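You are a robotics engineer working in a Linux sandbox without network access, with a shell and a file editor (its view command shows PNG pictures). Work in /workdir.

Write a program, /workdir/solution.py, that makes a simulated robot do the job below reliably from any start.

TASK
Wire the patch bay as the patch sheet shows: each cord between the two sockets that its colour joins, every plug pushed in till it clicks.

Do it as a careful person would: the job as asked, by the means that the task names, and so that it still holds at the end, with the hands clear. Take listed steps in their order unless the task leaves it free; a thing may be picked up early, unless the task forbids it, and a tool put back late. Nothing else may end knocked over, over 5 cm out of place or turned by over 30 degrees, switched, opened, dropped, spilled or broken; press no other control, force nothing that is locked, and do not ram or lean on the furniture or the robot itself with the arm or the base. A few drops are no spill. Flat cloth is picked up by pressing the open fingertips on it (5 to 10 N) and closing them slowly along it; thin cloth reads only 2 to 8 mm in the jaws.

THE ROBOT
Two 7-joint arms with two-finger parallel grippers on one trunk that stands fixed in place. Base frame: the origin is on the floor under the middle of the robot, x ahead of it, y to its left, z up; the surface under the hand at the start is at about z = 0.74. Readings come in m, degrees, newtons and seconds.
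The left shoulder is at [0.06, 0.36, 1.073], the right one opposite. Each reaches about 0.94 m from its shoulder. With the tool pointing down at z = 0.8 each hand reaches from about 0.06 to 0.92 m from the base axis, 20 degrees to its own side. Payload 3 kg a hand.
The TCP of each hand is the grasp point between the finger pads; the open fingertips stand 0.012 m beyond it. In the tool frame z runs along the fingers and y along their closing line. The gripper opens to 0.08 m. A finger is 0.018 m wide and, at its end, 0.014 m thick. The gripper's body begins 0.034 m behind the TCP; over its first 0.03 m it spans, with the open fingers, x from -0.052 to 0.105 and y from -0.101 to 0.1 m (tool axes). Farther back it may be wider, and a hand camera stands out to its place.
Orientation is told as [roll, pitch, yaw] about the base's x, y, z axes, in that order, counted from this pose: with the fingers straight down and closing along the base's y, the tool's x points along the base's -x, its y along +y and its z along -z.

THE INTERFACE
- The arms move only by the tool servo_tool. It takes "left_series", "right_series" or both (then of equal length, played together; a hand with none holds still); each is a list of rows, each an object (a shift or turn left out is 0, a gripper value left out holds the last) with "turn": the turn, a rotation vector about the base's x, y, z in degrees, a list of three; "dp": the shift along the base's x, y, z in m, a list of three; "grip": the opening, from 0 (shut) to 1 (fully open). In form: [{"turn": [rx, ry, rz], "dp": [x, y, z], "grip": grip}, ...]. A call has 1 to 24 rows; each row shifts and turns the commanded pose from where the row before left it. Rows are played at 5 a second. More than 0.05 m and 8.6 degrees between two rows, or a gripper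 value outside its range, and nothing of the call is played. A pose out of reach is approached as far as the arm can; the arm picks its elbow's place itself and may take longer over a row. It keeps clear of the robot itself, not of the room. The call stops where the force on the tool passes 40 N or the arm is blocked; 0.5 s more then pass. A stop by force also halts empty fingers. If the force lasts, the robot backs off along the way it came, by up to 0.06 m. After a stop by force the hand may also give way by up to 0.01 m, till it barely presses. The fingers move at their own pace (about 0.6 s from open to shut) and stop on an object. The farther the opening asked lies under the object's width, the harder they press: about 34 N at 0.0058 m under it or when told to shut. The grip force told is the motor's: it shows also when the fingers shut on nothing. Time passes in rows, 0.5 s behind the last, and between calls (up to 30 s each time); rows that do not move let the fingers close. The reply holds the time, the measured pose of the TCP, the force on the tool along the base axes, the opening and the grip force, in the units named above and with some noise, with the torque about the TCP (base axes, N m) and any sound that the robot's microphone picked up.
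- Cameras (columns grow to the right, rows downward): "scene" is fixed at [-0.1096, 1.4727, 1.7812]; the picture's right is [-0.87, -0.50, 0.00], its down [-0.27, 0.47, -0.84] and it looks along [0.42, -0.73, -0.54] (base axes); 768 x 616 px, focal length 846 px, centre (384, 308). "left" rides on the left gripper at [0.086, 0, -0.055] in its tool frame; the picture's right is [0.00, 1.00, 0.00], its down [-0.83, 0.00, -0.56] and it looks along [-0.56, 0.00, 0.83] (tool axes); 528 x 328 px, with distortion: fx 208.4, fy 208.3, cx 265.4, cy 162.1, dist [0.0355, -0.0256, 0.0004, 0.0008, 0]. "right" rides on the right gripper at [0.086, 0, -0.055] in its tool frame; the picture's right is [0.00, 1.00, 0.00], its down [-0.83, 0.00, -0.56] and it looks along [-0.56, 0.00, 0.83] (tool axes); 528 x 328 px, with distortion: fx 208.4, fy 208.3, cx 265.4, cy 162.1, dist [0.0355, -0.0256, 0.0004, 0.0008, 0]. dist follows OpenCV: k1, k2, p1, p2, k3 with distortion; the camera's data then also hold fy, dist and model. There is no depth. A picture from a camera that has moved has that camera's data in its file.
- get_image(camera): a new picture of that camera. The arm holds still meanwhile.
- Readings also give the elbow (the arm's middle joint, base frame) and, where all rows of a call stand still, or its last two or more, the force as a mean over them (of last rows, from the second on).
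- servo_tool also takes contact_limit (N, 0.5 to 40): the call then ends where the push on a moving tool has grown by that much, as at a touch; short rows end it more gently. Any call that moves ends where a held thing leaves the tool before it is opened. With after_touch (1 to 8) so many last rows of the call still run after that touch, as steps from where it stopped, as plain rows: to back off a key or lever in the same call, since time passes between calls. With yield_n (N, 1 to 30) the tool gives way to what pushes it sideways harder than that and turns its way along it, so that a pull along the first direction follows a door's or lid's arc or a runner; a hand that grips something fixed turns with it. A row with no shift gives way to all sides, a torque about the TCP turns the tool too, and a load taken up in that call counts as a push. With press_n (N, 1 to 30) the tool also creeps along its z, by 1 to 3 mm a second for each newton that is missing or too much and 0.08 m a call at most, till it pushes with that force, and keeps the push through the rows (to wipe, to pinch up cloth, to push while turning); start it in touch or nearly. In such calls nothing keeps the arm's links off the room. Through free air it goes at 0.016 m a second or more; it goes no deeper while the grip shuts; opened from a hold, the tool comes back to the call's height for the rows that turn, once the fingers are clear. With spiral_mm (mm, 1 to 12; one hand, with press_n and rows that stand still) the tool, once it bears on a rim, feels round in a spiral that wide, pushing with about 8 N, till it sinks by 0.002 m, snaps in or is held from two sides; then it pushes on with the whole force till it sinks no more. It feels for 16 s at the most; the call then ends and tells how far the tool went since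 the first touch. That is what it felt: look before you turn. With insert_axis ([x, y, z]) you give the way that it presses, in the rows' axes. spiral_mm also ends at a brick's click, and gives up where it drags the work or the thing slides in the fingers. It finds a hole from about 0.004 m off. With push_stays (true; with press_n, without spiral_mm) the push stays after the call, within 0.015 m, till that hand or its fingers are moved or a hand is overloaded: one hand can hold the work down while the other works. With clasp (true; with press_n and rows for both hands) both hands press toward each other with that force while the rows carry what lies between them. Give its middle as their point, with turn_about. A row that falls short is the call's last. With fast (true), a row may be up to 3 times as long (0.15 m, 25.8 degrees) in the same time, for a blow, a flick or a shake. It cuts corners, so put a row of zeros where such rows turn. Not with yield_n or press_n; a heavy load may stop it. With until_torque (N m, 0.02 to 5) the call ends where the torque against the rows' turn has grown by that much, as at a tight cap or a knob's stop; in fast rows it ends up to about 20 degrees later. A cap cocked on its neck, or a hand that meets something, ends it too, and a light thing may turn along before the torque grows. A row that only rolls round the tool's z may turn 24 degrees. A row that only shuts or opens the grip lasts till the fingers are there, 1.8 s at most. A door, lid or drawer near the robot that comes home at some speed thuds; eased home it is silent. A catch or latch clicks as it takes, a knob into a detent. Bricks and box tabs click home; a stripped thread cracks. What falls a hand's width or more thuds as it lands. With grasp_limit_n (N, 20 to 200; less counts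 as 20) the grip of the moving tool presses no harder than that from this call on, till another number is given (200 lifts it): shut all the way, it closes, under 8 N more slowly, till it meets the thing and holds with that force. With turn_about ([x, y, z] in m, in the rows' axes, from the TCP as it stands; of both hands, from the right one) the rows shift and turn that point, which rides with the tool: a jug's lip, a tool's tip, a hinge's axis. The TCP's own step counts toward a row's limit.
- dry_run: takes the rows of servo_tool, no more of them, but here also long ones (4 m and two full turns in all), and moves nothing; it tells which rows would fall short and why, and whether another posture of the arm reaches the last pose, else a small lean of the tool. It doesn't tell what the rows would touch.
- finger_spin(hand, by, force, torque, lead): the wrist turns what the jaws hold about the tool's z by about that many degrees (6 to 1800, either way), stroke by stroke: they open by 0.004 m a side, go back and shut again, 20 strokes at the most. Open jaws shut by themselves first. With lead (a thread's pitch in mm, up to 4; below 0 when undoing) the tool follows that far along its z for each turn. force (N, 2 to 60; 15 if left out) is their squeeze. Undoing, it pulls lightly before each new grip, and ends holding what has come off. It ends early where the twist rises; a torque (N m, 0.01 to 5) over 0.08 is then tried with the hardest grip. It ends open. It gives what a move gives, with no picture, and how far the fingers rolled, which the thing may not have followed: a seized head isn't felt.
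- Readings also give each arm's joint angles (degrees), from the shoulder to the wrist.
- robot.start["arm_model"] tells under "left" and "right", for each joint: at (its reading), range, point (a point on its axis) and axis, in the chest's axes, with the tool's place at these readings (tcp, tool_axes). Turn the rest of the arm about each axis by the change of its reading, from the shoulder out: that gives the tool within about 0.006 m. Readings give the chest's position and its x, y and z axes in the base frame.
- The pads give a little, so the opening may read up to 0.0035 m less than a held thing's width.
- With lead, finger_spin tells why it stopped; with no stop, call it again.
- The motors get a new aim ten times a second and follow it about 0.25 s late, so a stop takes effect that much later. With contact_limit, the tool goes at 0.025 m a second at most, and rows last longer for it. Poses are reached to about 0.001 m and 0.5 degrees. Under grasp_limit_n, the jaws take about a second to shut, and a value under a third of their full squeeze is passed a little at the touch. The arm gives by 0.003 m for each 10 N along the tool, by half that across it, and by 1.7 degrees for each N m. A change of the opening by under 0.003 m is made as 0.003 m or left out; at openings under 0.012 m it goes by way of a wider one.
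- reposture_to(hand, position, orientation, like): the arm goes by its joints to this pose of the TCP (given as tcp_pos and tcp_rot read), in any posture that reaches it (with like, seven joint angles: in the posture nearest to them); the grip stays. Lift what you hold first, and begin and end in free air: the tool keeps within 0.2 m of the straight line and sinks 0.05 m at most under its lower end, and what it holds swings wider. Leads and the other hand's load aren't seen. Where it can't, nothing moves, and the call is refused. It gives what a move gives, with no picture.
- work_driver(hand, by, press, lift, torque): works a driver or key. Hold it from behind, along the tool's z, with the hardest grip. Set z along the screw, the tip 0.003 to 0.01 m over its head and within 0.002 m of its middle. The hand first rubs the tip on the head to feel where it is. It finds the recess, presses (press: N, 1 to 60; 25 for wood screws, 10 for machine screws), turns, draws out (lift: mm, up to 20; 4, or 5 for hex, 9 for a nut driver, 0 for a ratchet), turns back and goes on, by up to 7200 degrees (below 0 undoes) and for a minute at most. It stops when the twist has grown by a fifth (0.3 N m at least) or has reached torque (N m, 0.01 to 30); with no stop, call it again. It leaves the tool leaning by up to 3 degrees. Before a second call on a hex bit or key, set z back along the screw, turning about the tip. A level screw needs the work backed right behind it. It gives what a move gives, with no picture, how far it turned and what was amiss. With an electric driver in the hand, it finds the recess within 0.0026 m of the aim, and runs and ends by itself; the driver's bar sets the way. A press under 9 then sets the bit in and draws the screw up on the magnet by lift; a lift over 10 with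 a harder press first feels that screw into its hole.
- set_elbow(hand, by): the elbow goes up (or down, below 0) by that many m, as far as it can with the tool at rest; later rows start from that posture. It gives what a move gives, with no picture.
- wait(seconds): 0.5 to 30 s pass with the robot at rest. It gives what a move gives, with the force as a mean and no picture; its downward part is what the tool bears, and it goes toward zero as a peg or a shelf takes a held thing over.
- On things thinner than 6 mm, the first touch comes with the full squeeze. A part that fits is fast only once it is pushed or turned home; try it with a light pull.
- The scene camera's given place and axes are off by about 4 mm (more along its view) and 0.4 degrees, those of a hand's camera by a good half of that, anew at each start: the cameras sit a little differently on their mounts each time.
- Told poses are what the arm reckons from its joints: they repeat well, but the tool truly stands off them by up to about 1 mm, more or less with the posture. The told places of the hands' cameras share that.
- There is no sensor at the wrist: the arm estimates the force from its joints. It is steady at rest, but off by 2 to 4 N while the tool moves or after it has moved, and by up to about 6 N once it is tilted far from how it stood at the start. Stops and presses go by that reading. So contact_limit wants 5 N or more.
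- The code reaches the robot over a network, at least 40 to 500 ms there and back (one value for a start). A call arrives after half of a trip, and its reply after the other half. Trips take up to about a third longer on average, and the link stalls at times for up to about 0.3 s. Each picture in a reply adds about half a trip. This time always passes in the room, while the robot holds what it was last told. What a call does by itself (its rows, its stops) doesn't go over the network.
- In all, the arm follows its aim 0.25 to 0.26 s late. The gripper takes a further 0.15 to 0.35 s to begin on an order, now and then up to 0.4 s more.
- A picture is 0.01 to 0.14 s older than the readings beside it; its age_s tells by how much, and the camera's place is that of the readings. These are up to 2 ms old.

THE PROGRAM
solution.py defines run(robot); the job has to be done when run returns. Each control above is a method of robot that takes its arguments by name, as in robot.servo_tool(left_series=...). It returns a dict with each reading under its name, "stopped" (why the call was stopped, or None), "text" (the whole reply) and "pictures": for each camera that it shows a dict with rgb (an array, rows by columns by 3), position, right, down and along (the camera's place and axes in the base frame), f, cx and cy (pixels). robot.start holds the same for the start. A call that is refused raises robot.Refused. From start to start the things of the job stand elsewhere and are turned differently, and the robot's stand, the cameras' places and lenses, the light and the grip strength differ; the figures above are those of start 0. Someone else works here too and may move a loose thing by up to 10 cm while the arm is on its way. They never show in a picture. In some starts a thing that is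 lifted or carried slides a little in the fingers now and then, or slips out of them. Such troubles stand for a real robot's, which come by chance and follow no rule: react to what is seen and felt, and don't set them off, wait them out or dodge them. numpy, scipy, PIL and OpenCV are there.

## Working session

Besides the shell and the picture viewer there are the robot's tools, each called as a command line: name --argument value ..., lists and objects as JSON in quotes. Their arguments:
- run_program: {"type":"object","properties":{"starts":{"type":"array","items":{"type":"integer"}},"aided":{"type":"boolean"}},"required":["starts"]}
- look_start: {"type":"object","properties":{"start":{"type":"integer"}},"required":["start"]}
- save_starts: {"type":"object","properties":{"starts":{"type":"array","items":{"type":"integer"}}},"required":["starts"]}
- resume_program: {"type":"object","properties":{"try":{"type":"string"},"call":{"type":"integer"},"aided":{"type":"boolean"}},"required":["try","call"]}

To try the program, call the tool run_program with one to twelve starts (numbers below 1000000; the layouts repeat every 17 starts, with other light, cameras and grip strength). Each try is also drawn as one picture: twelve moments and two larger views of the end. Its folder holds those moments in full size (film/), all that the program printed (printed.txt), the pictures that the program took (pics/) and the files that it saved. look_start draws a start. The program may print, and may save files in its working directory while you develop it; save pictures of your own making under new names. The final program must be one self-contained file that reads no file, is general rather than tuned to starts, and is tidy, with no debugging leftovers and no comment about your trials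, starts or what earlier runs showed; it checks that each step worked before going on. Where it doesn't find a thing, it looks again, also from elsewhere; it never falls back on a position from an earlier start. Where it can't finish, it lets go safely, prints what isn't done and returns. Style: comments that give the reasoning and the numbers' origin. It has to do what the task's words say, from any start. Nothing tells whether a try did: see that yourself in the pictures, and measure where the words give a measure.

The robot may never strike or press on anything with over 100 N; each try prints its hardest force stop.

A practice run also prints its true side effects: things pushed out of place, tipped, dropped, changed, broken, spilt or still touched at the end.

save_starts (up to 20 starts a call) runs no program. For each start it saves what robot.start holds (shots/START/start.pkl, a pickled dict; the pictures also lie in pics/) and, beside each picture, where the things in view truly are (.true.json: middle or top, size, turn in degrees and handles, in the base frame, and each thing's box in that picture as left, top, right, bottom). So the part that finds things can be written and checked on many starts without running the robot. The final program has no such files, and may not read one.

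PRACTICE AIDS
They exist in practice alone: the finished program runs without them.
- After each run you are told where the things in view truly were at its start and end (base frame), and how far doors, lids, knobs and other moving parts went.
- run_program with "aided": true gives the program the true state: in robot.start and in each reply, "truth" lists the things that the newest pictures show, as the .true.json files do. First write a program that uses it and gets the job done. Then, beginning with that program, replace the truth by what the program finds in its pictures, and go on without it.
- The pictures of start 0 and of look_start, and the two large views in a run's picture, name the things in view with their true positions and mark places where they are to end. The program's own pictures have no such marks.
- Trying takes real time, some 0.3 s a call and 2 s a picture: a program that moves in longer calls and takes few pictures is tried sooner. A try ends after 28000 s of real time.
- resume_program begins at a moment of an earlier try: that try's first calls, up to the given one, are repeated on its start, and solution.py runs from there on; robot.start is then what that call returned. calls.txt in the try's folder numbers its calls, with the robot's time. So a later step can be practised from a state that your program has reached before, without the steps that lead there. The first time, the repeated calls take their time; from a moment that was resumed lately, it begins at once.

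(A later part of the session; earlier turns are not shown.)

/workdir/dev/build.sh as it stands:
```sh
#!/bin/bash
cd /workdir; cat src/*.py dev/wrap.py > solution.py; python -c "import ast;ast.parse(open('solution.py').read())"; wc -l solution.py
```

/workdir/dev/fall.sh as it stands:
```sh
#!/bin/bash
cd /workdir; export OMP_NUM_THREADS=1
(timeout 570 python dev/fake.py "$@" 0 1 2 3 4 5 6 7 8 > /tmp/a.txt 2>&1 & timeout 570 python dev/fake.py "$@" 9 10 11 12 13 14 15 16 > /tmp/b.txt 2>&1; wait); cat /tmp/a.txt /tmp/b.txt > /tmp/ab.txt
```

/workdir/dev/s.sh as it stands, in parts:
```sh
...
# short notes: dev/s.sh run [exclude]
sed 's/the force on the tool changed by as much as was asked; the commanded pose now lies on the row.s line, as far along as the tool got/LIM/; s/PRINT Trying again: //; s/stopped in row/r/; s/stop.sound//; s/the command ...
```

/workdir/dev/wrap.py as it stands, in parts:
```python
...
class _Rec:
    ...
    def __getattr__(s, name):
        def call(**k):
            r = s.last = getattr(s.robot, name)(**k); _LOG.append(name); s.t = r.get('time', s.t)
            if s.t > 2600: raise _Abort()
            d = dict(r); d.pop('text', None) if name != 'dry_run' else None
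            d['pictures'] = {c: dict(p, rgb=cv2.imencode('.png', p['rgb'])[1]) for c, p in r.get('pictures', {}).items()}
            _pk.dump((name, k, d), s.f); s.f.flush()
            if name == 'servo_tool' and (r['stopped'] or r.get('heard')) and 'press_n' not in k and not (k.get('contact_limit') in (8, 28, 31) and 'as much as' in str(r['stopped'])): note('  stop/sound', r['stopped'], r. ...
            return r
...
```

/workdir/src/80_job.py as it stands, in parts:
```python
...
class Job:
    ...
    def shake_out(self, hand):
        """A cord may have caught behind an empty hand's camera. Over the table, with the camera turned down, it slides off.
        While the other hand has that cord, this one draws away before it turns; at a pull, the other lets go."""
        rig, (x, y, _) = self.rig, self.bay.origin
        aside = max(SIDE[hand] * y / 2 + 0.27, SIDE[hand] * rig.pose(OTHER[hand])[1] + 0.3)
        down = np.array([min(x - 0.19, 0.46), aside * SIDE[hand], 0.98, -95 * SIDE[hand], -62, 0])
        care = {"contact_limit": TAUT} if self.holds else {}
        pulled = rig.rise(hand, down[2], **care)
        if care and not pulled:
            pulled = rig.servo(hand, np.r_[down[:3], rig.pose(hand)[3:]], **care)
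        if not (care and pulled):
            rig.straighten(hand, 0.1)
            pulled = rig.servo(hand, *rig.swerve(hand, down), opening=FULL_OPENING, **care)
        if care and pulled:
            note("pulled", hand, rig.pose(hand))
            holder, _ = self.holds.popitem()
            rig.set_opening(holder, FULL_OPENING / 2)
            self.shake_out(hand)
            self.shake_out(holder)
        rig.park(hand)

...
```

```bash
cd /workdir; cat dev/gaps.py; GAP=0.003 python dev/gaps.py 021_start43 023_start52 023_start53 023_start55 023_start56 023_start57 023_start59 023_start61 023_start63 023_start65 023_start66 | cut -c1-200 | head -50
```

```text
# gaps.py run... : model gap at every reading where the arms are close, with the force on both tools
from data import *
G=source()
for run in sys.argv[1:]:
    L=Log(run); st=L.calls[0][2]; arms={h:G['Arm'](st,h) for h in G['SIDE']}; out=[]
    for i,(n,k,r) in enumerate(L.calls):
        if n!='servo_tool': continue
        if np.linalg.norm(np.subtract(r['left_tcp_pos'],r['right_tcp_pos']))>.45: continue
        g=arm_gap(G,arms,{h:r[h+'_joint angles'] for h in arms},{h:r[h+'_gripper_width'] for h in arms})
        if g[0]<float(os.environ.get('GAP',0)):
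            h=[x[:-7] for x in k if x.endswith('series')]
            P=[G['as_pose'](x,*G['tool_pose'](r,x)) for x in arms]
            print(run[-2:],i,''.join(x[0] for x in h),'%.3f'%g[0],g[1],'F',[int(np.linalg.norm(r[x+'_wrist_force'])) for x in arms],*[f"{p[:3].round(2)}{p[3:5].round().astype(int)}" for p in P])
43 199 r -0.005 rplate F [1, 0] [0.35 0.05 1.17][-215  -22] [ 0.44 -0.09  0.94][110 -25]
43 215 r -0.002 rplate F [1, 2] [ 0.34 -0.03  1.17][-155  -22] [ 0.44 -0.09  0.93][109 -25]
43 480 r -0.002 rplate F [0, 2] [ 0.39 -0.03  1.17][ 30 -10] [ 0.41 -0.07  0.94][ 55 -25]
43 483 r -0.003 rplate F [1, 2] [ 0.41 -0.02  1.17][ 31 -11] [ 0.45 -0.08  0.93][ 84 -25]
43 484 r -0.014 rplate F [1, 1] [ 0.41 -0.02  1.17][ 31 -11] [ 0.45 -0.08  0.95][ 84 -21]
43 544 l -0.003 lwrist F [1, 1] [0.36 0.02 0.98][-55 -15] [0.4  0.02 1.17][95 -6]
57 130 r -0.012 rplate F [3, 2] [0.33 0.03 1.17][-178  -15] [ 0.46 -0.11  0.97][110 -25]
59 164 r -0.012 rplate F [1, 2] [ 0.38 -0.02  1.17][-178   -6] [ 0.51 -0.16  0.97][110 -25]
61 229 r -0.015 rplate F [2, 1] [0.39 0.   1.17][-178  -14] [ 0.51 -0.14  0.97][110 -25]
```

```bash
cd /workdir; GAP=-0.02 bash dev/fall.sh -f 0.12; grep -E "==|Not wired|Traceback|Error|touch|taut" /tmp/ab.txt | grep -v "Trying" | cut -c1-170 | head -70; grep -c "All cords" /tmp/ab.txt
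```

```text
== 0: calls 621 sim 2089 cpu 31
== 1: calls 627 sim 2212 cpu 31
== 2: calls 392 sim 1374 cpu 18
== 3: calls 981 sim 3656 cpu 48
== 4: calls 438 sim 1566 cpu 21
== 5: calls 855 sim 3137 cpu 45
== 6: calls 395 sim 1403 cpu 21
== 7: calls 406 sim 1475 cpu 21
== 8: calls 464 sim 1673 cpu 23
== 9: calls 712 sim 2549 cpu 34
== 10: calls 663 sim 2449 cpu 33
== 11: calls 408 sim 1443 cpu 20
== 12: calls 531 sim 1913 cpu 26
== 13: calls 694 sim 2521 cpu 34
== 14: calls 549 sim 1952 cpu 28
== 15: calls 537 sim 1908 cpu 28
== 16: calls 740 sim 2587 cpu 37
17
```

```bash
cd /workdir; grep -v "Trying\|All cords" /tmp/ab.txt | awk '{print $3,$4}' | sort | uniq -c | sort -rn | head -30; grep "shake_out" /tmp/ab.txt | cut -c1-150 | head -30; sed -i 's/if s.t > 2600/if s.t > 3200/' dev/wrap.py; bash dev/build.sh; cp -r src old/src_024
```

```text
     12 take_hanging/find_hanging gap
      7 let_go/shake_out q4
      6 take_hanging gap
      6 recover/shake_out q4
      5 pick/grip/set_opening q7
      5 pick q7
      4 take_hanging/hang q7
      2 take_hanging/grip/set_opening gap
      2 take_hanging miss
      2 pick/travel q7
      2 let_go/shake_out/shake_out q4
      1 take_hanging/lead_clear gap
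      1 take_hanging/find_hanging q4
      1 take_hanging q7
      1 recover/shake_out/rise gap
      1 recover gap
      1 pick/travel miss
      1 let_go gap
      1 calls 981
      1 calls 855
      1 calls 740
      1 calls 712
      1 calls 694
      1 calls 663
      1 calls 627
      1 calls 621
      1 calls 549
      1 calls 537
      1 calls 531
      1 calls 464
      blue r recover/shake_out q4 174.000 91 [ 0.42 -0.25  0.98] [ 48 -35   0] [ 50 -37 -50 174 -22   7 -27]
      white r let_go/shake_out q4 174.000 145 [ 0.42 -0.27  0.98] [ 35 -28   0] [ 31 -34 -25 174  -4  12 -24]
      blue r let_go/shake_out q4 174.000 97 [ 0.42 -0.27  0.98] [ 35 -28   0] [ 31 -34 -25 174  -4  12 -24]
      yellow l let_go/shake_out q4 172.987 197 [0.42 0.32 0.98] [-32 -23   0] [ 22 -35 -23 173  -5  20 -27]
      green l recover/shake_out q4 173.216 42 [0.42 0.25 0.98] [-43 -29   0] [ 41 -33 -34 173  -9  11 -27]
      blue r recover/shake_out q4 172.945 267 [ 0.42 -0.29  0.98] [ 33 -25   0] [ 32 -36 -33 173 -19  18 -15]
      yellow l let_go/shake_out q4 172.207 544 [0.42 0.25 0.98] [-21 -24   0] [ 22 -30  -6 172  -4  14  -1]
      yellow l let_go/shake_out/shake_out q4 173.475 546 [0.42 0.25 0.98] [-36 -28   0] [ 34 -31 -22 173  -3  11 -21]
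      white r recover/shake_out q4 171.262 197 [ 0.42 -0.22  0.98] [ 42 -26   0] [ 39 -30 -24 171   0  13 -26]
      white r recover/shake_out/rise gap rplate -1.031 218 [0.44 0.04 0.98] [-73  25   0] [ 33   5  10 130  36  39  88]
      white l recover/shake_out q4 171.419 189 [0.42 0.34 0.98] [-180   20    0] [  18  -35  -23  171  -30   24 -157]
      yellow l let_go/shake_out q4 172.401 496 [0.42 0.34 0.98] [-24 -21   0] [ 16 -35 -21 172  -6  21 -22]
      yellow l let_go/shake_out/shake_out q4 173.052 498 [0.42 0.34 0.98] [-38 -26   0] [ 25 -37 -34 173  -5  20 -40]
      yellow l recover/shake_out q4 173.262 535 [0.42 0.34 0.98] [-27 -23   0] [ 18 -35 -23 173  -5  19 -26]
      green l let_go/shake_out q4 173.559 106 [0.42 0.24 0.98] [-43 -29   0] [ 39 -33 -30 174  -3  11 -30]
      blue r let_go/shake_out q4 172.693 200 [ 0.42 -0.3   0.98] [ 32 -23   0] [ 24 -34 -20 173  -3  19 -24]
1959 solution.py
```

```bash
cd /workdir; sed -i 's/down = np.array(\[min(x - 0.19, 0.46), aside/down = np.array([min(x - 0.17, 0.47), aside/' src/80_job.py; grep -n "down = np.array" src/80_job.py; bash dev/build.sh; rm -rf old/src_024; cp -r src old/src_024; python -c "import ast;ast.parse(open('solution.py').read())"
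```

```text
366:        down = np.array([min(x - 0.17, 0.47), aside * SIDE[hand], 0.98, -95 * SIDE[hand], -62, 0])
1959 solution.py
```

run_program --starts '[81,78,75,98,95,60,62,67,68,71,92,82]'

```text
start 81: the program ran to its end; ended at 1875 s after 715 calls; force stops 0; side effects: none; picture: runs/024_start81/film.png
truly, at the start (base frame, m): green patch cord middle [0.51, 0.327, 0.743]; green cord plug middle [0.396, 0.284, 0.747], turned 93.0 degrees; green cord plug middle [0.41, 0.324, 0.747], turned 72.0 degrees; red patch cord middle [0.753, 0.504, 0.743]; red cord plug middle [0.626, 0.486, 0.747], turned -92.0 degrees; red cord plug middle [0.627, 0.528, 0.747], turned 89.0 degrees; white patch cord middle [0.681, 0.6, 0.743]; white cord plug middle [0.554, 0.586, 0.747], turned 87.0 degrees; white cord plug middle [0.557, 0.628, 0.747], turned -94.0 degrees; blue patch cord middle [0.609, -0.092, 0.746]; blue cord plug middle [0.491, -0.063, 0.747], turned -105.0 degrees; blue cord plug middle [0.5, -0.022, 0.747], turned -110.0 degrees; orange patch cord middle [0.544, -0.114, 0.744]; orange cord plug middle [0.434, -0.176, 0.747], turned 82.0 degrees; orange cord plug middle [0.419, -0.141, 0.747], turned 112.0 degrees; yellow patch cord middle [0.486, -0.191, 0.745]
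truly, at the end (base frame, m): green patch cord middle [0.667, 0.14, 0.846]; green cord plug middle [0.582, 0.086, 0.796], turned -21.0 degrees; green cord plug middle [0.638, 0.171, 0.796], turned -87.0 degrees; red patch cord middle [0.753, 0.504, 0.743]; red cord plug middle [0.626, 0.486, 0.747], turned -92.0 degrees; red cord plug middle [0.627, 0.528, 0.747], turned 89.0 degrees; white patch cord middle [0.647, 0.016, 0.901]; white cord plug middle [0.582, -0.001, 0.796], turned 11.0 degrees; white cord plug middle [0.638, 0.085, 0.796], turned -171.0 degrees; blue patch cord middle [0.574, 0.17, 0.821]; blue cord plug middle [0.582, 0.257, 0.796], turned -27.0 degrees; blue cord plug middle [0.638, 0.128, 0.796], turned 106.0 degrees; orange patch cord middle [0.448, 0.148, 0.769]; orange cord plug middle [0.576, 0.101, 0.792], turned -122.0 degrees; orange cord plug middle [0.266, 0.138, 0.747], turned 52.0 degrees; yellow patch cord middle [0.569, 0.224, 0.835]
aborted

start 78: the program ran to its end; ended at 2020 s after 794 calls; force stops 1, the hardest at 40 N; side effects: none; picture: runs/024_start78/film.png
truly, at the start (base frame, m): green patch cord middle [0.552, 0.133, 0.743]; green cord plug middle [0.438, 0.073, 0.747], turned -100.0 degrees; green cord plug middle [0.437, 0.115, 0.747], turned -89.0 degrees; red patch cord middle [0.792, 0.329, 0.743]; red cord plug middle [0.669, 0.295, 0.747], turned -84.0 degrees; red cord plug middle [0.665, 0.336, 0.747], turned 97.0 degrees; white patch cord middle [0.696, 0.401, 0.743]; white cord plug middle [0.568, 0.401, 0.747], turned 81.0 degrees; white cord plug middle [0.575, 0.442, 0.747], turned -100.0 degrees; blue patch cord middle [0.693, -0.324, 0.744]; blue cord plug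 middle [0.561, -0.323, 0.747], turned 83.0 degrees; blue cord plug middle [0.577, -0.284, 0.747], turned 84.0 degrees; orange patch cord middle [0.716, -0.375, 0.744]; orange cord plug middle [0.597, -0.424, 0.747], turned 104.0 degrees; orange cord plug middle [0.59, -0.385, 0.747], turned 101.0 degrees; yellow patch cord middle [0.556, -0.372, 0.743]
truly, at the end (base frame, m): green patch cord middle [0.649, -0.036, 0.84]; green cord plug middle [0.688, -0.029, 0.796], turned -160.0 degrees; green cord plug middle [0.632, -0.115, 0.796], turned -2.0 degrees; red patch cord middle [0.686, 0.038, 0.912]; red cord plug middle [0.632, 0.014, 0.796], turned 63.0 degrees; red cord plug middle [0.688, 0.101, 0.796], turned -101.0 degrees; white patch cord middle [0.639, -0.108, 0.846]; white cord plug middle [0.632, -0.201, 0.801], turned 52.0 degrees; white cord plug middle [0.688, -0.115, 0.796], turned 160.0 degrees; blue patch cord middle [0.637, 0.0, 0.827]; blue cord plug middle [0.688, -0.072, 0.796], turned -121.0 degrees; blue cord plug middle [0.632, 0.057, 0.796], turned -64.0 degrees; orange patch cord middle [0.631, -0.169, 0.858]; orange cord plug middle [0.632, -0.072, 0.796], turned 102.0 degrees; orange cord plug middle [0.688, -0.201, 0.796], turned -18.0 degrees; yellow patch cord middle [0.678, 0.094, 0.917]
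All cords are wired.

start 75: the program ran to its end; ended at 1523 s after 595 calls; force stops 0; side effects: none; picture: runs/024_start75/film.png
truly, at the start (base frame, m): green patch cord middle [0.663, 0.37, 0.743]; green cord plug middle [0.537, 0.348, 0.747], turned 6.0 degrees; green cord plug middle [0.537, 0.389, 0.748], turned -96.0 degrees; red patch cord middle [0.54, 0.352, 0.744]; red cord plug middle [0.416, 0.383, 0.747], turned -113.0 degrees; red cord plug middle [0.432, 0.422, 0.747], turned -113.0 degrees; white patch cord middle [0.581, 0.559, 0.743]; white cord plug middle [0.457, 0.527, 0.747], turned 96.0 degrees; white cord plug middle [0.454, 0.569, 0.747], turned -86.0 degrees; blue patch cord middle [0.672, -0.19, 0.743]; blue cord plug middle [0.545, -0.188, 0.747], turned 85.0 degrees; blue cord plug middle [0.551, -0.147, 0.747], turned 78.0 degrees; orange patch cord middle [0.712, -0.262, 0.743]; orange cord plug middle [0.582, -0.269, 0.747], turned 91.0 degrees; orange cord plug middle [0.591, -0.234, 0.747], turned -96.0 degrees; yellow patch cord middle [0.516, -0.277, 0.743]
truly, at the end (base frame, m): green patch cord middle [0.646, 0.089, 0.825]; green cord plug middle [0.582, 0.036, 0.796], turned 63.0 degrees; green cord plug middle [0.638, 0.121, 0.796], turned 146.0 degrees; red patch cord middle [0.59, 0.216, 0.916]; red cord plug middle [0.638, 0.25, 0.796], turned -119.0 degrees; red cord plug middle [0.582, 0.164, 0.796], turned 82.0 degrees; white patch cord middle [0.674, -0.027, 0.859]; white cord plug middle [0.582, -0.051, 0.796], turned 27.0 degrees; white cord plug middle [0.638, 0.035, 0.796], turned -95.0 degrees; blue patch cord middle [0.624, 0.158, 0.913]; blue cord plug middle [0.638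, 0.078, 0.796], turned 102.0 degrees; blue cord plug middle [0.582, 0.207, 0.796], turned 41.0 degrees; orange patch cord middle [0.659, 0.04, 0.88]; orange cord plug middle [0.582, 0.078, 0.796], turned 167.0 degrees; orange cord plug middle [0.638, -0.051, 0.796], turned 5.0 degrees; yellow patch cord middle [0.641, 0.241, 0.909]
All cords are wired.

start 98: the program ran to its end; ended at 1203 s after 501 calls; force stops 0; side effects: none; picture: runs/024_start98/film.png
truly, at the start (base frame, m): green patch cord middle [0.509, 0.328, 0.743]; green cord plug middle [0.396, 0.284, 0.747], turned 93.0 degrees; green cord plug middle [0.41, 0.324, 0.747], turned 72.0 degrees; red patch cord middle [0.753, 0.504, 0.743]; red cord plug middle [0.626, 0.486, 0.747], turned -92.0 degrees; red cord plug middle [0.627, 0.528, 0.747], turned 89.0 degrees; white patch cord middle [0.681, 0.6, 0.743]; white cord plug middle [0.554, 0.586, 0.747], turned 87.0 degrees; white cord plug middle [0.557, 0.628, 0.747], turned -94.0 degrees; blue patch cord middle [0.609, -0.092, 0.746]; blue cord plug middle [0.491, -0.063, 0.747], turned -105.0 degrees; blue cord plug middle [0.5, -0.022, 0.747], turned -110.0 degrees; orange patch cord middle [0.544, -0.114, 0.744]; orange cord plug middle [0.434, -0.176, 0.747], turned 82.0 degrees; orange cord plug middle [0.419, -0.141, 0.747], turned 112.0 degrees; yellow patch cord middle [0.486, -0.191, 0.745]
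truly, at the end (base frame, m): green patch cord middle [0.667, 0.14, 0.842]; green cord plug middle [0.582, 0.086, 0.796], turned -14.0 degrees; green cord plug middle [0.638, 0.171, 0.796], turned -82.0 degrees; red patch cord middle [0.753, 0.504, 0.743]; red cord plug middle [0.626, 0.486, 0.747], turned -92.0 degrees; red cord plug middle [0.627, 0.528, 0.747], turned 89.0 degrees; white patch cord middle [0.606, 0.068, 0.912]; white cord plug middle [0.638, 0.085, 0.796], turned 153.0 degrees; white cord plug middle [0.582, -0.001, 0.796], turned 13.0 degrees; blue patch cord middle [0.573, 0.161, 0.822]; blue cord plug middle [0.582, 0.257, 0.796], turned -29.0 degrees; blue cord plug middle [0.638, 0.128, 0.796], turned 107.0 degrees; orange patch cord middle [0.592, 0.061, 0.914]; orange cord plug middle [0.638, 0.0, 0.796], turned -73.0 degrees; orange cord plug middle [0.582, 0.128, 0.796], turned 76.0 degrees; yellow patch cord middle [0.648, 0.326, 0.88]
Not wired: red.

start 95: the program ran to its end; ended at 1319 s after 517 calls; force stops 0; side effects: none; picture: runs/024_start95/film.png
truly, at the start (base frame, m): green patch cord middle [0.552, 0.133, 0.743]; green cord plug middle [0.438, 0.073, 0.747], turned -100.0 degrees; green cord plug middle [0.437, 0.115, 0.747], turned -89.0 degrees; red patch cord middle [0.792, 0.329, 0.743]; red cord plug middle [0.669, 0.295, 0.747], turned -84.0 degrees; red cord plug middle [0.665, 0.336, 0.747], turned 97.0 degrees; white patch cord middle [0.696, 0.401, 0.743]; white cord plug middle [0.568, 0.401, 0.747], turned 81.0 degrees; white cord plug middle [0.575, 0.442, 0.747], turned -100.0 degrees; blue patch cord middle [0.693, -0.324, 0.744]; blue cord plug middle [0.561, -0.323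, 0.747], turned 83.0 degrees; blue cord plug middle [0.577, -0.284, 0.747], turned 84.0 degrees; orange patch cord middle [0.716, -0.375, 0.744]; orange cord plug middle [0.597, -0.424, 0.747], turned 104.0 degrees; orange cord plug middle [0.59, -0.385, 0.747], turned 101.0 degrees; yellow patch cord middle [0.556, -0.372, 0.743]
truly, at the end (base frame, m): green patch cord middle [0.648, -0.036, 0.838]; green cord plug middle [0.688, -0.029, 0.796], turned -158.0 degrees; green cord plug middle [0.632, -0.115, 0.796], turned -16.0 degrees; red patch cord middle [0.631, 0.071, 0.912]; red cord plug middle [0.688, 0.1, 0.795], turned -123.0 degrees; red cord plug middle [0.632, 0.014, 0.796], turned 96.0 degrees; white patch cord middle [0.691, -0.179, 0.908]; white cord plug middle [0.632, -0.201, 0.796], turned 6.0 degrees; white cord plug middle [0.688, -0.115, 0.796], turned -137.0 degrees; blue patch cord middle [0.626, -0.012, 0.819]; blue cord plug middle [0.688, -0.072, 0.796], turned -114.0 degrees; blue cord plug middle [0.632, 0.057, 0.796], turned -85.0 degrees; orange patch cord middle [0.626, -0.16, 0.83]; orange cord plug middle [0.632, -0.072, 0.796], turned 67.0 degrees; orange cord plug middle [0.688, -0.201, 0.796], turned 65.0 degrees; yellow patch cord middle [0.675, 0.083, 0.919]
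All cords are wired.

start 60: the program ran to its end; ended at 2147 s after 847 calls; force stops 0; side effects: none; picture: runs/024_start60/film.png
truly, at the start (base frame, m): green patch cord middle [0.563, 0.183, 0.743]; green cord plug middle [0.447, 0.132, 0.747], turned 106.0 degrees; green cord plug middle [0.437, 0.164, 0.747], turned -76.0 degrees; red patch cord middle [0.532, 0.214, 0.746]; red cord plug middle [0.4, 0.232, 0.747], turned -104.0 degrees; red cord plug middle [0.424, 0.274, 0.747], turned -106.0 degrees; white patch cord middle [0.546, 0.346, 0.743]; white cord plug middle [0.421, 0.319, 0.747], turned 93.0 degrees; white cord plug middle [0.419, 0.361, 0.747], turned -88.0 degrees; blue patch cord middle [0.566, -0.212, 0.776]; blue cord plug middle [0.463, -0.263, 0.747], turned 112.0 degrees; blue cord plug middle [0.447, -0.224, 0.747], turned 112.0 degrees; orange patch cord middle [0.752, -0.336, 0.743]; orange cord plug middle [0.626, -0.356, 0.747], turned -91.0 degrees; orange cord plug middle [0.626, -0.314, 0.747], turned 90.0 degrees; yellow patch cord middle [0.53, -0.531, 0.743]
truly, at the end (base frame, m): green patch cord middle [0.666, -0.099, 0.861]; green cord plug middle [0.582, -0.114, 0.796], turned -33.0 degrees; green cord plug middle [0.638, -0.029, 0.796], turned -152.0 degrees; red patch cord middle [0.568, 0.103, 0.849]; red cord plug middle [0.582, 0.014, 0.796], turned -155.0 degrees; red cord plug middle [0.638, 0.1, 0.796], turned 53.0 degrees; white patch cord middle [0.611, -0.136, 0.915]; white cord plug middle [0.638, -0.115, 0.796], turned 167.0 degrees; white cord plug middle [0.582, -0.201, 0.796], turned 30.0 degrees; blue patch cord middle [0.581, -0.05, 0.822]; blue cord plug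 middle [0.638, -0.072, 0.796], turned -100.0 degrees; blue cord plug middle [0.582, 0.057, 0.796], turned 150.0 degrees; orange patch cord middle [0.64, -0.12, 0.907]; orange cord plug middle [0.638, -0.201, 0.796], turned 107.0 degrees; orange cord plug middle [0.582, -0.072, 0.796], turned -74.0 degrees; yellow patch cord middle [0.609, 0.042, 0.909]
All cords are wired.

start 62: the program ran to its end; ended at 1073 s after 439 calls; force stops 0; side effects: none; picture: runs/024_start62/film.png
truly, at the start (base frame, m): green patch cord middle [0.702, 0.227, 0.743]; green cord plug middle [0.578, 0.195, 0.747], turned 96.0 degrees; green cord plug middle [0.575, 0.237, 0.747], turned -86.0 degrees; red patch cord middle [0.594, 0.305, 0.743]; red cord plug middle [0.478, 0.251, 0.747], turned -75.0 degrees; red cord plug middle [0.467, 0.291, 0.747], turned 106.0 degrees; white patch cord middle [0.639, 0.447, 0.743]; white cord plug middle [0.522, 0.395, 0.747], turned 105.0 degrees; white cord plug middle [0.512, 0.436, 0.747], turned -76.0 degrees; blue patch cord middle [0.56, -0.325, 0.743]; blue cord plug middle [0.431, -0.311, 0.747], turned -120.0 degrees; blue cord plug middle [0.452, -0.274, 0.747], turned 61.0 degrees; orange patch cord middle [0.628, -0.379, 0.743]; orange cord plug middle [0.502, -0.401, 0.747], turned -90.0 degrees; orange cord plug middle [0.502, -0.359, 0.747], turned 91.0 degrees; yellow patch cord middle [0.513, -0.433, 0.743]
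truly, at the end (base frame, m): green patch cord middle [0.624, -0.094, 0.914]; green cord plug middle [0.582, -0.115, 0.796], turned 56.0 degrees; green cord plug middle [0.638, -0.029, 0.796], turned -115.0 degrees; red patch cord middle [0.589, 0.065, 0.916]; red cord plug middle [0.638, 0.1, 0.796], turned -123.0 degrees; red cord plug middle [0.582, 0.015, 0.796], turned 83.0 degrees; white patch cord middle [0.601, -0.1, 0.884]; white cord plug middle [0.638, -0.114, 0.796], turned 146.0 degrees; white cord plug middle [0.582, -0.2, 0.796], turned 6.0 degrees; blue patch cord middle [0.597, -0.039, 0.9]; blue cord plug middle [0.638, -0.072, 0.796], turned 106.0 degrees; blue cord plug middle [0.582, 0.057, 0.796], turned -35.0 degrees; orange patch cord middle [0.573, -0.144, 0.903]; orange cord plug middle [0.582, -0.072, 0.796], turned -77.0 degrees; orange cord plug middle [0.638, -0.201, 0.795], turned 81.0 degrees; yellow patch cord middle [0.622, 0.079, 0.92]
All cords are wired.

start 67: the program ran to its end; ended at 1479 s after 586 calls; force stops 0; side effects: none; picture: runs/024_start67/film.png
truly, at the start (base frame, m): green patch cord middle [0.57, 0.209, 0.743]; green cord plug middle [0.443, 0.18, 0.747], turned 84.0 degrees; green cord plug middle [0.449, 0.222, 0.747], turned -98.0 degrees; red patch cord middle [0.649, 0.309, 0.743]; red cord plug middle [0.528, 0.272, 0.747], turned 102.0 degrees; red cord plug middle [0.52, 0.309, 0.747], turned 96.0 degrees; white patch cord middle [0.621, 0.34, 0.746]; white cord plug middle [0.509, 0.409, 0.747], turned 49.0 degrees; white cord plug middle [0.559, 0.453, 0.747], turned 37.0 degrees; blue patch cord middle [0.587, -0.188, 0.745]; blue cord plug middle [0.499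, -0.166, 0.747], turned -74.0 degrees; blue cord plug middle [0.488, -0.125, 0.747], turned 106.0 degrees; orange patch cord middle [0.564, -0.281, 0.743]; orange cord plug middle [0.46, -0.355, 0.747], turned -64.0 degrees; orange cord plug middle [0.442, -0.317, 0.747], turned 116.0 degrees; yellow patch cord middle [0.694, -0.43, 0.743]
truly, at the end (base frame, m): green patch cord middle [0.662, 0.017, 0.879]; green cord plug middle [0.688, 0.021, 0.796], turned -161.0 degrees; green cord plug middle [0.632, -0.064, 0.796], turned -22.0 degrees; red patch cord middle [0.677, 0.093, 0.917]; red cord plug middle [0.632, 0.065, 0.796], turned 64.0 degrees; red cord plug middle [0.688, 0.15, 0.796], turned -95.0 degrees; white patch cord middle [0.682, -0.122, 0.913]; white cord plug middle [0.632, -0.151, 0.796], turned 26.0 degrees; white cord plug middle [0.688, -0.065, 0.796], turned -173.0 degrees; blue patch cord middle [0.666, 0.07, 0.837]; blue cord plug middle [0.632, 0.107, 0.796], turned -178.0 degrees; blue cord plug middle [0.688, -0.022, 0.796], turned 46.0 degrees; orange patch cord middle [0.632, -0.103, 0.909]; orange cord plug middle [0.632, -0.022, 0.796], turned -81.0 degrees; orange cord plug middle [0.688, -0.151, 0.796], turned 104.0 degrees; yellow patch cord middle [0.679, 0.153, 0.913]
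All cords are wired.

start 68: the program ran to its end; ended at 2079 s after 723 calls; force stops 0; side effects: none; picture: runs/024_start68/film.png
truly, at the start (base frame, m): green patch cord middle [0.548, 0.262, 0.744]; green cord plug middle [0.44, 0.234, 0.747], turned 58.0 degrees; green cord plug middle [0.463, 0.269, 0.747], turned 63.0 degrees; red patch cord middle [0.63, 0.46, 0.743]; red cord plug middle [0.514, 0.408, 0.747], turned -76.0 degrees; red cord plug middle [0.503, 0.448, 0.747], turned 105.0 degrees; white patch cord middle [0.813, 0.55, 0.743]; white cord plug middle [0.686, 0.532, 0.747], turned 90.0 degrees; white cord plug middle [0.687, 0.574, 0.747], turned -92.0 degrees; blue patch cord middle [0.606, -0.113, 0.744]; blue cord plug middle [0.493, -0.14, 0.747], turned -68.0 degrees; blue cord plug middle [0.477, -0.101, 0.747], turned 113.0 degrees; orange patch cord middle [0.604, -0.218, 0.743]; orange cord plug middle [0.487, -0.269, 0.747], turned -77.0 degrees; orange cord plug middle [0.477, -0.228, 0.747], turned 104.0 degrees; yellow patch cord middle [0.585, -0.419, 0.743]
truly, at the end (base frame, m): green patch cord middle [0.71, 0.092, 0.834]; green cord plug middle [0.632, 0.036, 0.796], turned -26.0 degrees; green cord plug middle [0.688, 0.121, 0.796], turned -100.0 degrees; red patch cord middle [0.639, 0.211, 0.916]; red cord plug middle [0.688, 0.25, 0.796], turned -101.0 degrees; red cord plug middle [0.632, 0.165, 0.796], turned 83.0 degrees; white patch cord middle [0.715, -0.03, 0.84]; white cord plug middle [0.632, -0.051, 0.796], turned 22.0 degrees; white cord plug middle [0.688, 0.035, 0.796], turned 172.0 degrees; blue patch cord middle [0.7, 0.171, 0.889]; blue cord plug middle [0.632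, 0.207, 0.796], turned -170.0 degrees; blue cord plug middle [0.688, 0.078, 0.796], turned -52.0 degrees; orange patch cord middle [0.706, 0.041, 0.888]; orange cord plug middle [0.688, -0.051, 0.796], turned 88.0 degrees; orange cord plug middle [0.632, 0.078, 0.796], turned -17.0 degrees; yellow patch cord middle [0.704, 0.234, 0.813]
All cords are wired.

start 71: the program ran to its end; ended at 1243 s after 506 calls; force stops 0; side effects: none; picture: runs/024_start71/film.png
truly, at the start (base frame, m): green patch cord middle [0.703, 0.161, 0.744]; green cord plug middle [0.579, 0.139, 0.747], turned -114.0 degrees; green cord plug middle [0.596, 0.178, 0.747], turned -114.0 degrees; red patch cord middle [0.69, 0.292, 0.743]; red cord plug middle [0.575, 0.237, 0.747], turned -74.0 degrees; red cord plug middle [0.563, 0.277, 0.747], turned 107.0 degrees; white patch cord middle [0.654, 0.388, 0.743]; white cord plug middle [0.528, 0.364, 0.747], turned 92.0 degrees; white cord plug middle [0.527, 0.406, 0.747], turned -89.0 degrees; blue patch cord middle [0.632, -0.269, 0.743]; blue cord plug middle [0.523, -0.301, 0.747], turned -63.0 degrees; blue cord plug middle [0.504, -0.264, 0.747], turned 117.0 degrees; orange patch cord middle [0.768, -0.425, 0.743]; orange cord plug middle [0.64, -0.419, 0.747], turned -102.0 degrees; orange cord plug middle [0.649, -0.378, 0.747], turned 79.0 degrees; yellow patch cord middle [0.657, -0.422, 0.744]
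truly, at the end (base frame, m): green patch cord middle [0.753, -0.071, 0.831]; green cord plug middle [0.682, -0.115, 0.796], turned 86.0 degrees; green cord plug middle [0.738, -0.029, 0.796], turned -176.0 degrees; red patch cord middle [0.69, 0.07, 0.915]; red cord plug middle [0.738, 0.1, 0.796], turned -95.0 degrees; red cord plug middle [0.682, 0.015, 0.796], turned 47.0 degrees; white patch cord middle [0.749, -0.179, 0.898]; white cord plug middle [0.682, -0.201, 0.796], turned 18.0 degrees; white cord plug middle [0.738, -0.115, 0.796], turned 157.0 degrees; blue patch cord middle [0.766, 0.008, 0.877]; blue cord plug middle [0.738, -0.072, 0.796], turned 129.0 degrees; blue cord plug middle [0.682, 0.057, 0.796], turned 26.0 degrees; orange patch cord middle [0.683, -0.15, 0.911]; orange cord plug middle [0.682, -0.072, 0.796], turned -97.0 degrees; orange cord plug middle [0.738, -0.201, 0.796], turned 116.0 degrees; yellow patch cord middle [0.722, 0.087, 0.919]
All cords are wired.

start 92: the program ran to its end; ended at 1360 s after 487 calls; force stops 0; side effects: none; picture: runs/024_start92/film.png
truly, at the start (base frame, m): green patch cord middle [0.663, 0.37, 0.743]; green cord plug middle [0.537, 0.348, 0.747], turned 6.0 degrees; green cord plug middle [0.537, 0.389, 0.748], turned -96.0 degrees; red patch cord middle [0.54, 0.352, 0.744]; red cord plug middle [0.416, 0.384, 0.747], turned -113.0 degrees; red cord plug middle [0.432, 0.422, 0.747], turned -113.0 degrees; white patch cord middle [0.581, 0.559, 0.743]; white cord plug middle [0.457, 0.527, 0.747], turned 96.0 degrees; white cord plug middle [0.454, 0.569, 0.747], turned -86.0 degrees; blue patch cord middle [0.672, -0.19, 0.743]; blue cord plug middle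 [0.545, -0.187, 0.747], turned 85.0 degrees; blue cord plug middle [0.551, -0.147, 0.747], turned 78.0 degrees; orange patch cord middle [0.712, -0.262, 0.743]; orange cord plug middle [0.582, -0.269, 0.747], turned 91.0 degrees; orange cord plug middle [0.591, -0.234, 0.747], turned -96.0 degrees; yellow patch cord middle [0.516, -0.277, 0.743]
truly, at the end (base frame, m): green patch cord middle [0.651, 0.074, 0.813]; green cord plug middle [0.582, 0.035, 0.796], turned 70.0 degrees; green cord plug middle [0.638, 0.121, 0.796], turned 145.0 degrees; red patch cord middle [0.582, 0.216, 0.913]; red cord plug middle [0.638, 0.251, 0.796], turned -123.0 degrees; red cord plug middle [0.582, 0.164, 0.796], turned 82.0 degrees; white patch cord middle [0.638, -0.024, 0.908]; white cord plug middle [0.582, -0.051, 0.796], turned 15.0 degrees; white cord plug middle [0.638, 0.036, 0.796], turned 162.0 degrees; blue patch cord middle [0.666, 0.164, 0.866]; blue cord plug middle [0.638, 0.079, 0.796], turned 127.0 degrees; blue cord plug middle [0.582, 0.207, 0.796], turned -58.0 degrees; orange patch cord middle [0.576, -0.002, 0.906]; orange cord plug middle [0.582, 0.078, 0.796], turned -75.0 degrees; orange cord plug middle [0.638, -0.051, 0.796], turned 123.0 degrees; yellow patch cord middle [0.596, 0.181, 0.894]
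All cords are wired.

start 82: the program ran to its end; ended at 1888 s after 724 calls; force stops 1, the hardest at 40 N; side effects: none; picture: runs/024_start82/film.png
truly, at the start (base frame, m): green patch cord middle [0.642, 0.283, 0.743]; green cord plug middle [0.554, 0.191, 0.747], turned 129.0 degrees; green cord plug middle [0.53, 0.223, 0.747], turned 126.0 degrees; red patch cord middle [0.547, 0.269, 0.744]; red cord plug middle [0.429, 0.221, 0.747], turned 102.0 degrees; red cord plug middle [0.419, 0.262, 0.747], turned 102.0 degrees; white patch cord middle [0.511, 0.422, 0.743]; white cord plug middle [0.404, 0.352, 0.747], turned 115.0 degrees; white cord plug middle [0.387, 0.39, 0.747], turned -67.0 degrees; blue patch cord middle [0.575, -0.258, 0.744]; blue cord plug middle [0.474, -0.241, 0.747], turned -78.0 degrees; blue cord plug middle [0.466, -0.2, 0.747], turned 101.0 degrees; orange patch cord middle [0.698, -0.395, 0.743]; orange cord plug middle [0.572, -0.416, 0.747], turned -90.0 degrees; orange cord plug middle [0.571, -0.374, 0.747], turned 91.0 degrees; yellow patch cord middle [0.494, -0.472, 0.743]
truly, at the end (base frame, m): green patch cord middle [0.647, -0.059, 0.831]; green cord plug middle [0.582, -0.114, 0.796], turned 54.0 degrees; green cord plug middle [0.638, -0.029, 0.796], turned 172.0 degrees; red patch cord middle [0.619, 0.013, 0.861]; red cord plug middle [0.638, 0.1, 0.796], turned -9.0 degrees; red cord plug middle [0.582, 0.015, 0.796], turned -127.0 degrees; white patch cord middle [0.603, -0.13, 0.911]; white cord plug middle [0.638, -0.115, 0.796], turned 140.0 degrees; white cord plug middle [0.582, -0.201, 0.796], turned 16.0 degrees; blue patch cord middle [0.65, 0.003, 0.849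]; blue cord plug middle [0.582, 0.057, 0.796], turned 176.0 degrees; blue cord plug middle [0.638, -0.072, 0.796], turned -46.0 degrees; orange patch cord middle [0.583, -0.142, 0.911]; orange cord plug middle [0.582, -0.072, 0.796], turned -94.0 degrees; orange cord plug middle [0.638, -0.201, 0.796], turned 124.0 degrees; yellow patch cord middle [0.578, 0.043, 0.818]
All cords are wired.
```

```bash
cd /workdir; for d in runs/024_*; do echo "== $d $(tail -2 $d/notes.txt | head -1 | cut -d' ' -f1-2) $(tail -1 $d/notes.txt | cut -d' ' -f3-)"; grep -h "PRINT\|snag\|swing\|pulled\|pop\|thud\|examine" $d/notes.txt | sed 's/PRINT Trying again: //; s/the force on the tool changed by as much as was asked.*/LIM/' | grep -v "All cords" | cut -c1-140; done
```

```text
== runs/024_start60 #847 t2147 real 4457 s
#227 t549 the white plug was not seen hanging still.
#425 t1077 the left hand did not arrive (stopped in row 3 (right hand): the held thing left the tool; the commanded pose is now the measured
#445 t1134 the red plug was not seen hanging still.
#479 t1230   stop/sound stopped in row 2 (left hand): the held thing left the tool; the commanded pose is now the measured one thud
#479 t1230 the left hand did not arrive (stopped in row 2 (left hand): the held thing left the tool; the commanded pose is now the measured 
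#500 t1299 the red cord hangs in the hand's way.
#521 t1363 the red cord hangs in the hand's way.
#526 t1380 swing left [-140.6 20.0 156.8 153.1 -10.9 45.7 -34.9] [14.7 -18.5 2.3 153.4 1.1 44.9 -43.7]
#543 t1426 the red cord hangs in the hand's way.
#564 t1487 the red cord hangs in the hand's way.
#615 t1607 the right hand missed the red plug.
#681 t1782 push 0 -7.56e-05 (3.4, 1.6, 1) stopped in row 18 (left hand): LIM
#755 t1916 push 0 0.00196 (2.1, 0, 0.4) stopped in row 19 (right hand): LIM
#813 t2061 push 0 -0.00229 (-2.3, -0.9, 0.4) stopped in row 18 (right hand): LIM
#830 t2107 push 0 -0.000443 (1.9, -0.8, 4.6) stopped in row 19 (left hand): LIM
#845 t2143 examine False () ()
== runs/024_start62 #439 t1073 real 2161 s
#437 t1070 examine False () ()
== runs/024_start67 #583 t1478 real 2863 s
#153 t362 the left hand did not arrive (out of reach).
#256 t645 the white plug was not seen hanging still.
#288 t740 swing left [-124.5 24.7 158.5 147.0 -29.8 43.3 -125.7] [32.8 -23.2 0.5774 148.0 -16.7 39.7 -135.3]
#581 t1474 examine False ((0, 1)) ()
== runs/024_start68 #723 t2078 real 3811 s
#49 t104 the green cord hangs in the hand's way.
#83 t220 the left hand did not arrive (stopped in row 5 (left hand): the held thing left the tool; the commanded pose is now the measured on
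#363 t1020 the yellow plug was not seen hanging still.
#384 t1088 the yellow plug was not seen hanging still.
#405 t1155 the yellow plug was not seen hanging still.
#410 t1172 swing left [-144.9 17.8 150.0 150.2 -12.3 46.3 -45.0] [8.8 -15.5 -3.1 150.4 -1.4 45.3 -53.1]
#438 t1249 the right hand did not arrive (out of reach).
#625 t1809 the right hand did not arrive (stopped in row 2 (left hand): the held thing left the tool; the commanded pose is now the measured
#722 t2074 examine False ((1, 5)) ()
== runs/024_start71 #506 t1242 real 2504 s
#364 t870 the red plug was not seen hanging still.
#504 t1239 examine False () ()
== runs/024_start75 #595 t1523 real 3006 s
#164 t408 snag [0.0038 -0.0094 -0.0032 -0.2000 -1.0 -0.3000]
#436 t1083 the orange plug was not seen hanging still.
#441 t1099 swing left [162.9 22.8 -155.8 155.3 12.6 46.5 -63.3] [10.0 -21.3 -4.2 155.6 -2.1 45.9 -52.3]
#459 t1148 the orange plug was not seen hanging still.
#510 t1299 the orange plug was not seen hanging still.
#594 t1520 examine False ((1, 5)) ()
== runs/024_start78 #794 t2020 real 4196 s
#421 t1024 the right arm's joints would throw it off its way.
#484 t1198 the orange plug was not seen hanging still.
#504 t1254 the orange cord hangs in the hand's way.
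#525 t1315 the orange plug was not seen hanging still.
#569 t1424 the orange plug was not seen hanging still.
#589 t1476 the orange plug was not seen hanging still.
#632 t1585 the orange cord hangs in the hand's way.
#652 t1639 the orange cord hangs in the hand's way.
#674 t1700 the orange cord hangs in the hand's way.
#695 t1757 the orange cord hangs in the hand's way.
#792 t2016 examine False () ()
== runs/024_start81 #715 t1875 real 3333 s
#245 t654 the white plug was not seen hanging still.
#444 t1164 there is no room to take a orange plug.
#461 t1206   stop/sound stopped in row 23 (left hand): the held thing left the tool; the commanded pose is now the measured one thud, thud
#461 t1206 the left hand did not arrive (stopped in row 23 (left hand): the held thing left the tool; the commanded pose is now the measured
#480 t1251   stop/sound stopped in row 10 (left hand): the held thing left the tool; the commanded pose is now the measured one thud
#480 t1251 the left hand did not arrive (stopped in row 10 (left hand): the held thing left the tool; the commanded pose is now the measured
#489 t1269 there is no room to take a orange plug.
#522 t1359 the orange plug was not seen hanging still.
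#553 t1452   stop/sound stopped in row 20 (right hand): the held thing left the tool; the commanded pose is now the measured one thud
#553 t1452 the right hand did not arrive (stopped in row 20 (right hand): the held thing left the tool; the commanded pose is now the measur
#572 t1494   stop/sound stopped in row 17 (right hand): the held thing left the tool; the commanded pose is now the measured one thud
#572 t1494 the right hand did not arrive (stopped in row 17 (right hand): the held thing left the tool; the commanded pose is now the measur
#604 t1577 the orange plug was not seen hanging still.
#636 t1670   stop/sound stopped in row 19 (right hand): the held thing left the tool; the commanded pose is now the measured one thud
#636 t1670 the right hand did not arrive (stopped in row 19 (right hand): the held thing left the tool; the commanded pose is now the measur
#667 t1748 the orange plug was not seen hanging still.
#676 t1777   stop/sound stopped in row 7 (right hand): the held thing left the tool; the commanded pose is now the measured one thud
#676 t1777 the right hand did not arrive (stopped in row 7 (right hand): the held thing left the tool; the commanded pose is now the measure
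#715 t1875   stop/sound stopped in row 22 (right hand): the held thing left the tool; the commanded pose is now the measured one thud
#715 t1875 the right hand did not arrive (stopped in row 22 (right hand): the held thing left the tool; the commanded pose is now the measur
== runs/024_start82 #724 t1888 real 3632 s
#41 t70   stop/sound None thud
#106 t248 push 0 -0.000715 (-6.8, 3.9, 24.9) None thudsnap
#117 t284 push 0 -0.00682 (-3, -5.4, 25.1) None thudsnap
#173 t427 the blue plug was not seen hanging still.
#222 t563 push 0 -0.00222 (2.8, 1.2, -0.4) stopped in row 19 (right hand): LIM
#238 t605 push 0 -0.00292 (-2.7, 2.7, 28.1) None thudsnap
#289 t734 push 0 -0.00262 (-2, 1, -0.5) stopped in row 19 (right hand): LIM
#300 t773 push 0 -0.000749 (0.5, 0.3, 2) stopped in row 19 (left hand): LIM
#352 t905 push 0 -0.00202 (-2.8, 0.4, -0.5) stopped in row 19 (left hand): LIM
#358 t930 the right hand did not arrive (stopped in row 10 (right hand): the held thing left the tool; the commanded pose is now the measure
#370 t957   stop/sound None pop
#386 t1000 the yellow plug was not seen hanging still.
#444 t1138 push 0 -0.00302 (2.3, -1.9, -0.5) stopped in row 19 (left hand): LIM
#455 t1177 push 0 -0.00422 (-3.5, -6.5, 24.7) None thudsnap
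#484 t1243 the red plug was not seen hanging still.
#505 t1303 the red plug was not seen hanging still.
#599 t1573 push 0 -0.00492 (-7.2, 1.4, 28.3) None thudsnap
#619 t1628 push 0 -0.00202 (3.3, -1.7, 2.2) stopped in row 19 (right hand): LIM
#667 t1761 push 0 -0.00279 (0.3, 0.6, -0.3) stopped in row 19 (right hand): LIM
#703 t1844 push 0 -0.000515 (0.5, -0.3, 1.4) stopped in row 19 (left hand): LIM
#722 t1884 examine False () ()
== runs/024_start92 #487 t1360 real 2514 s
#485 t1355 examine False () ()
== runs/024_start95 #517 t1319 real 2629 s
#515 t1314 examine False () ()
== runs/024_start98 #501 t1203 real 2362 s
#287 t695 the yellow plug was not seen hanging still.
#320 t805 the yellow plug slipped out of the left hand.
#501 t1203 PRINT Not wired: red.
```

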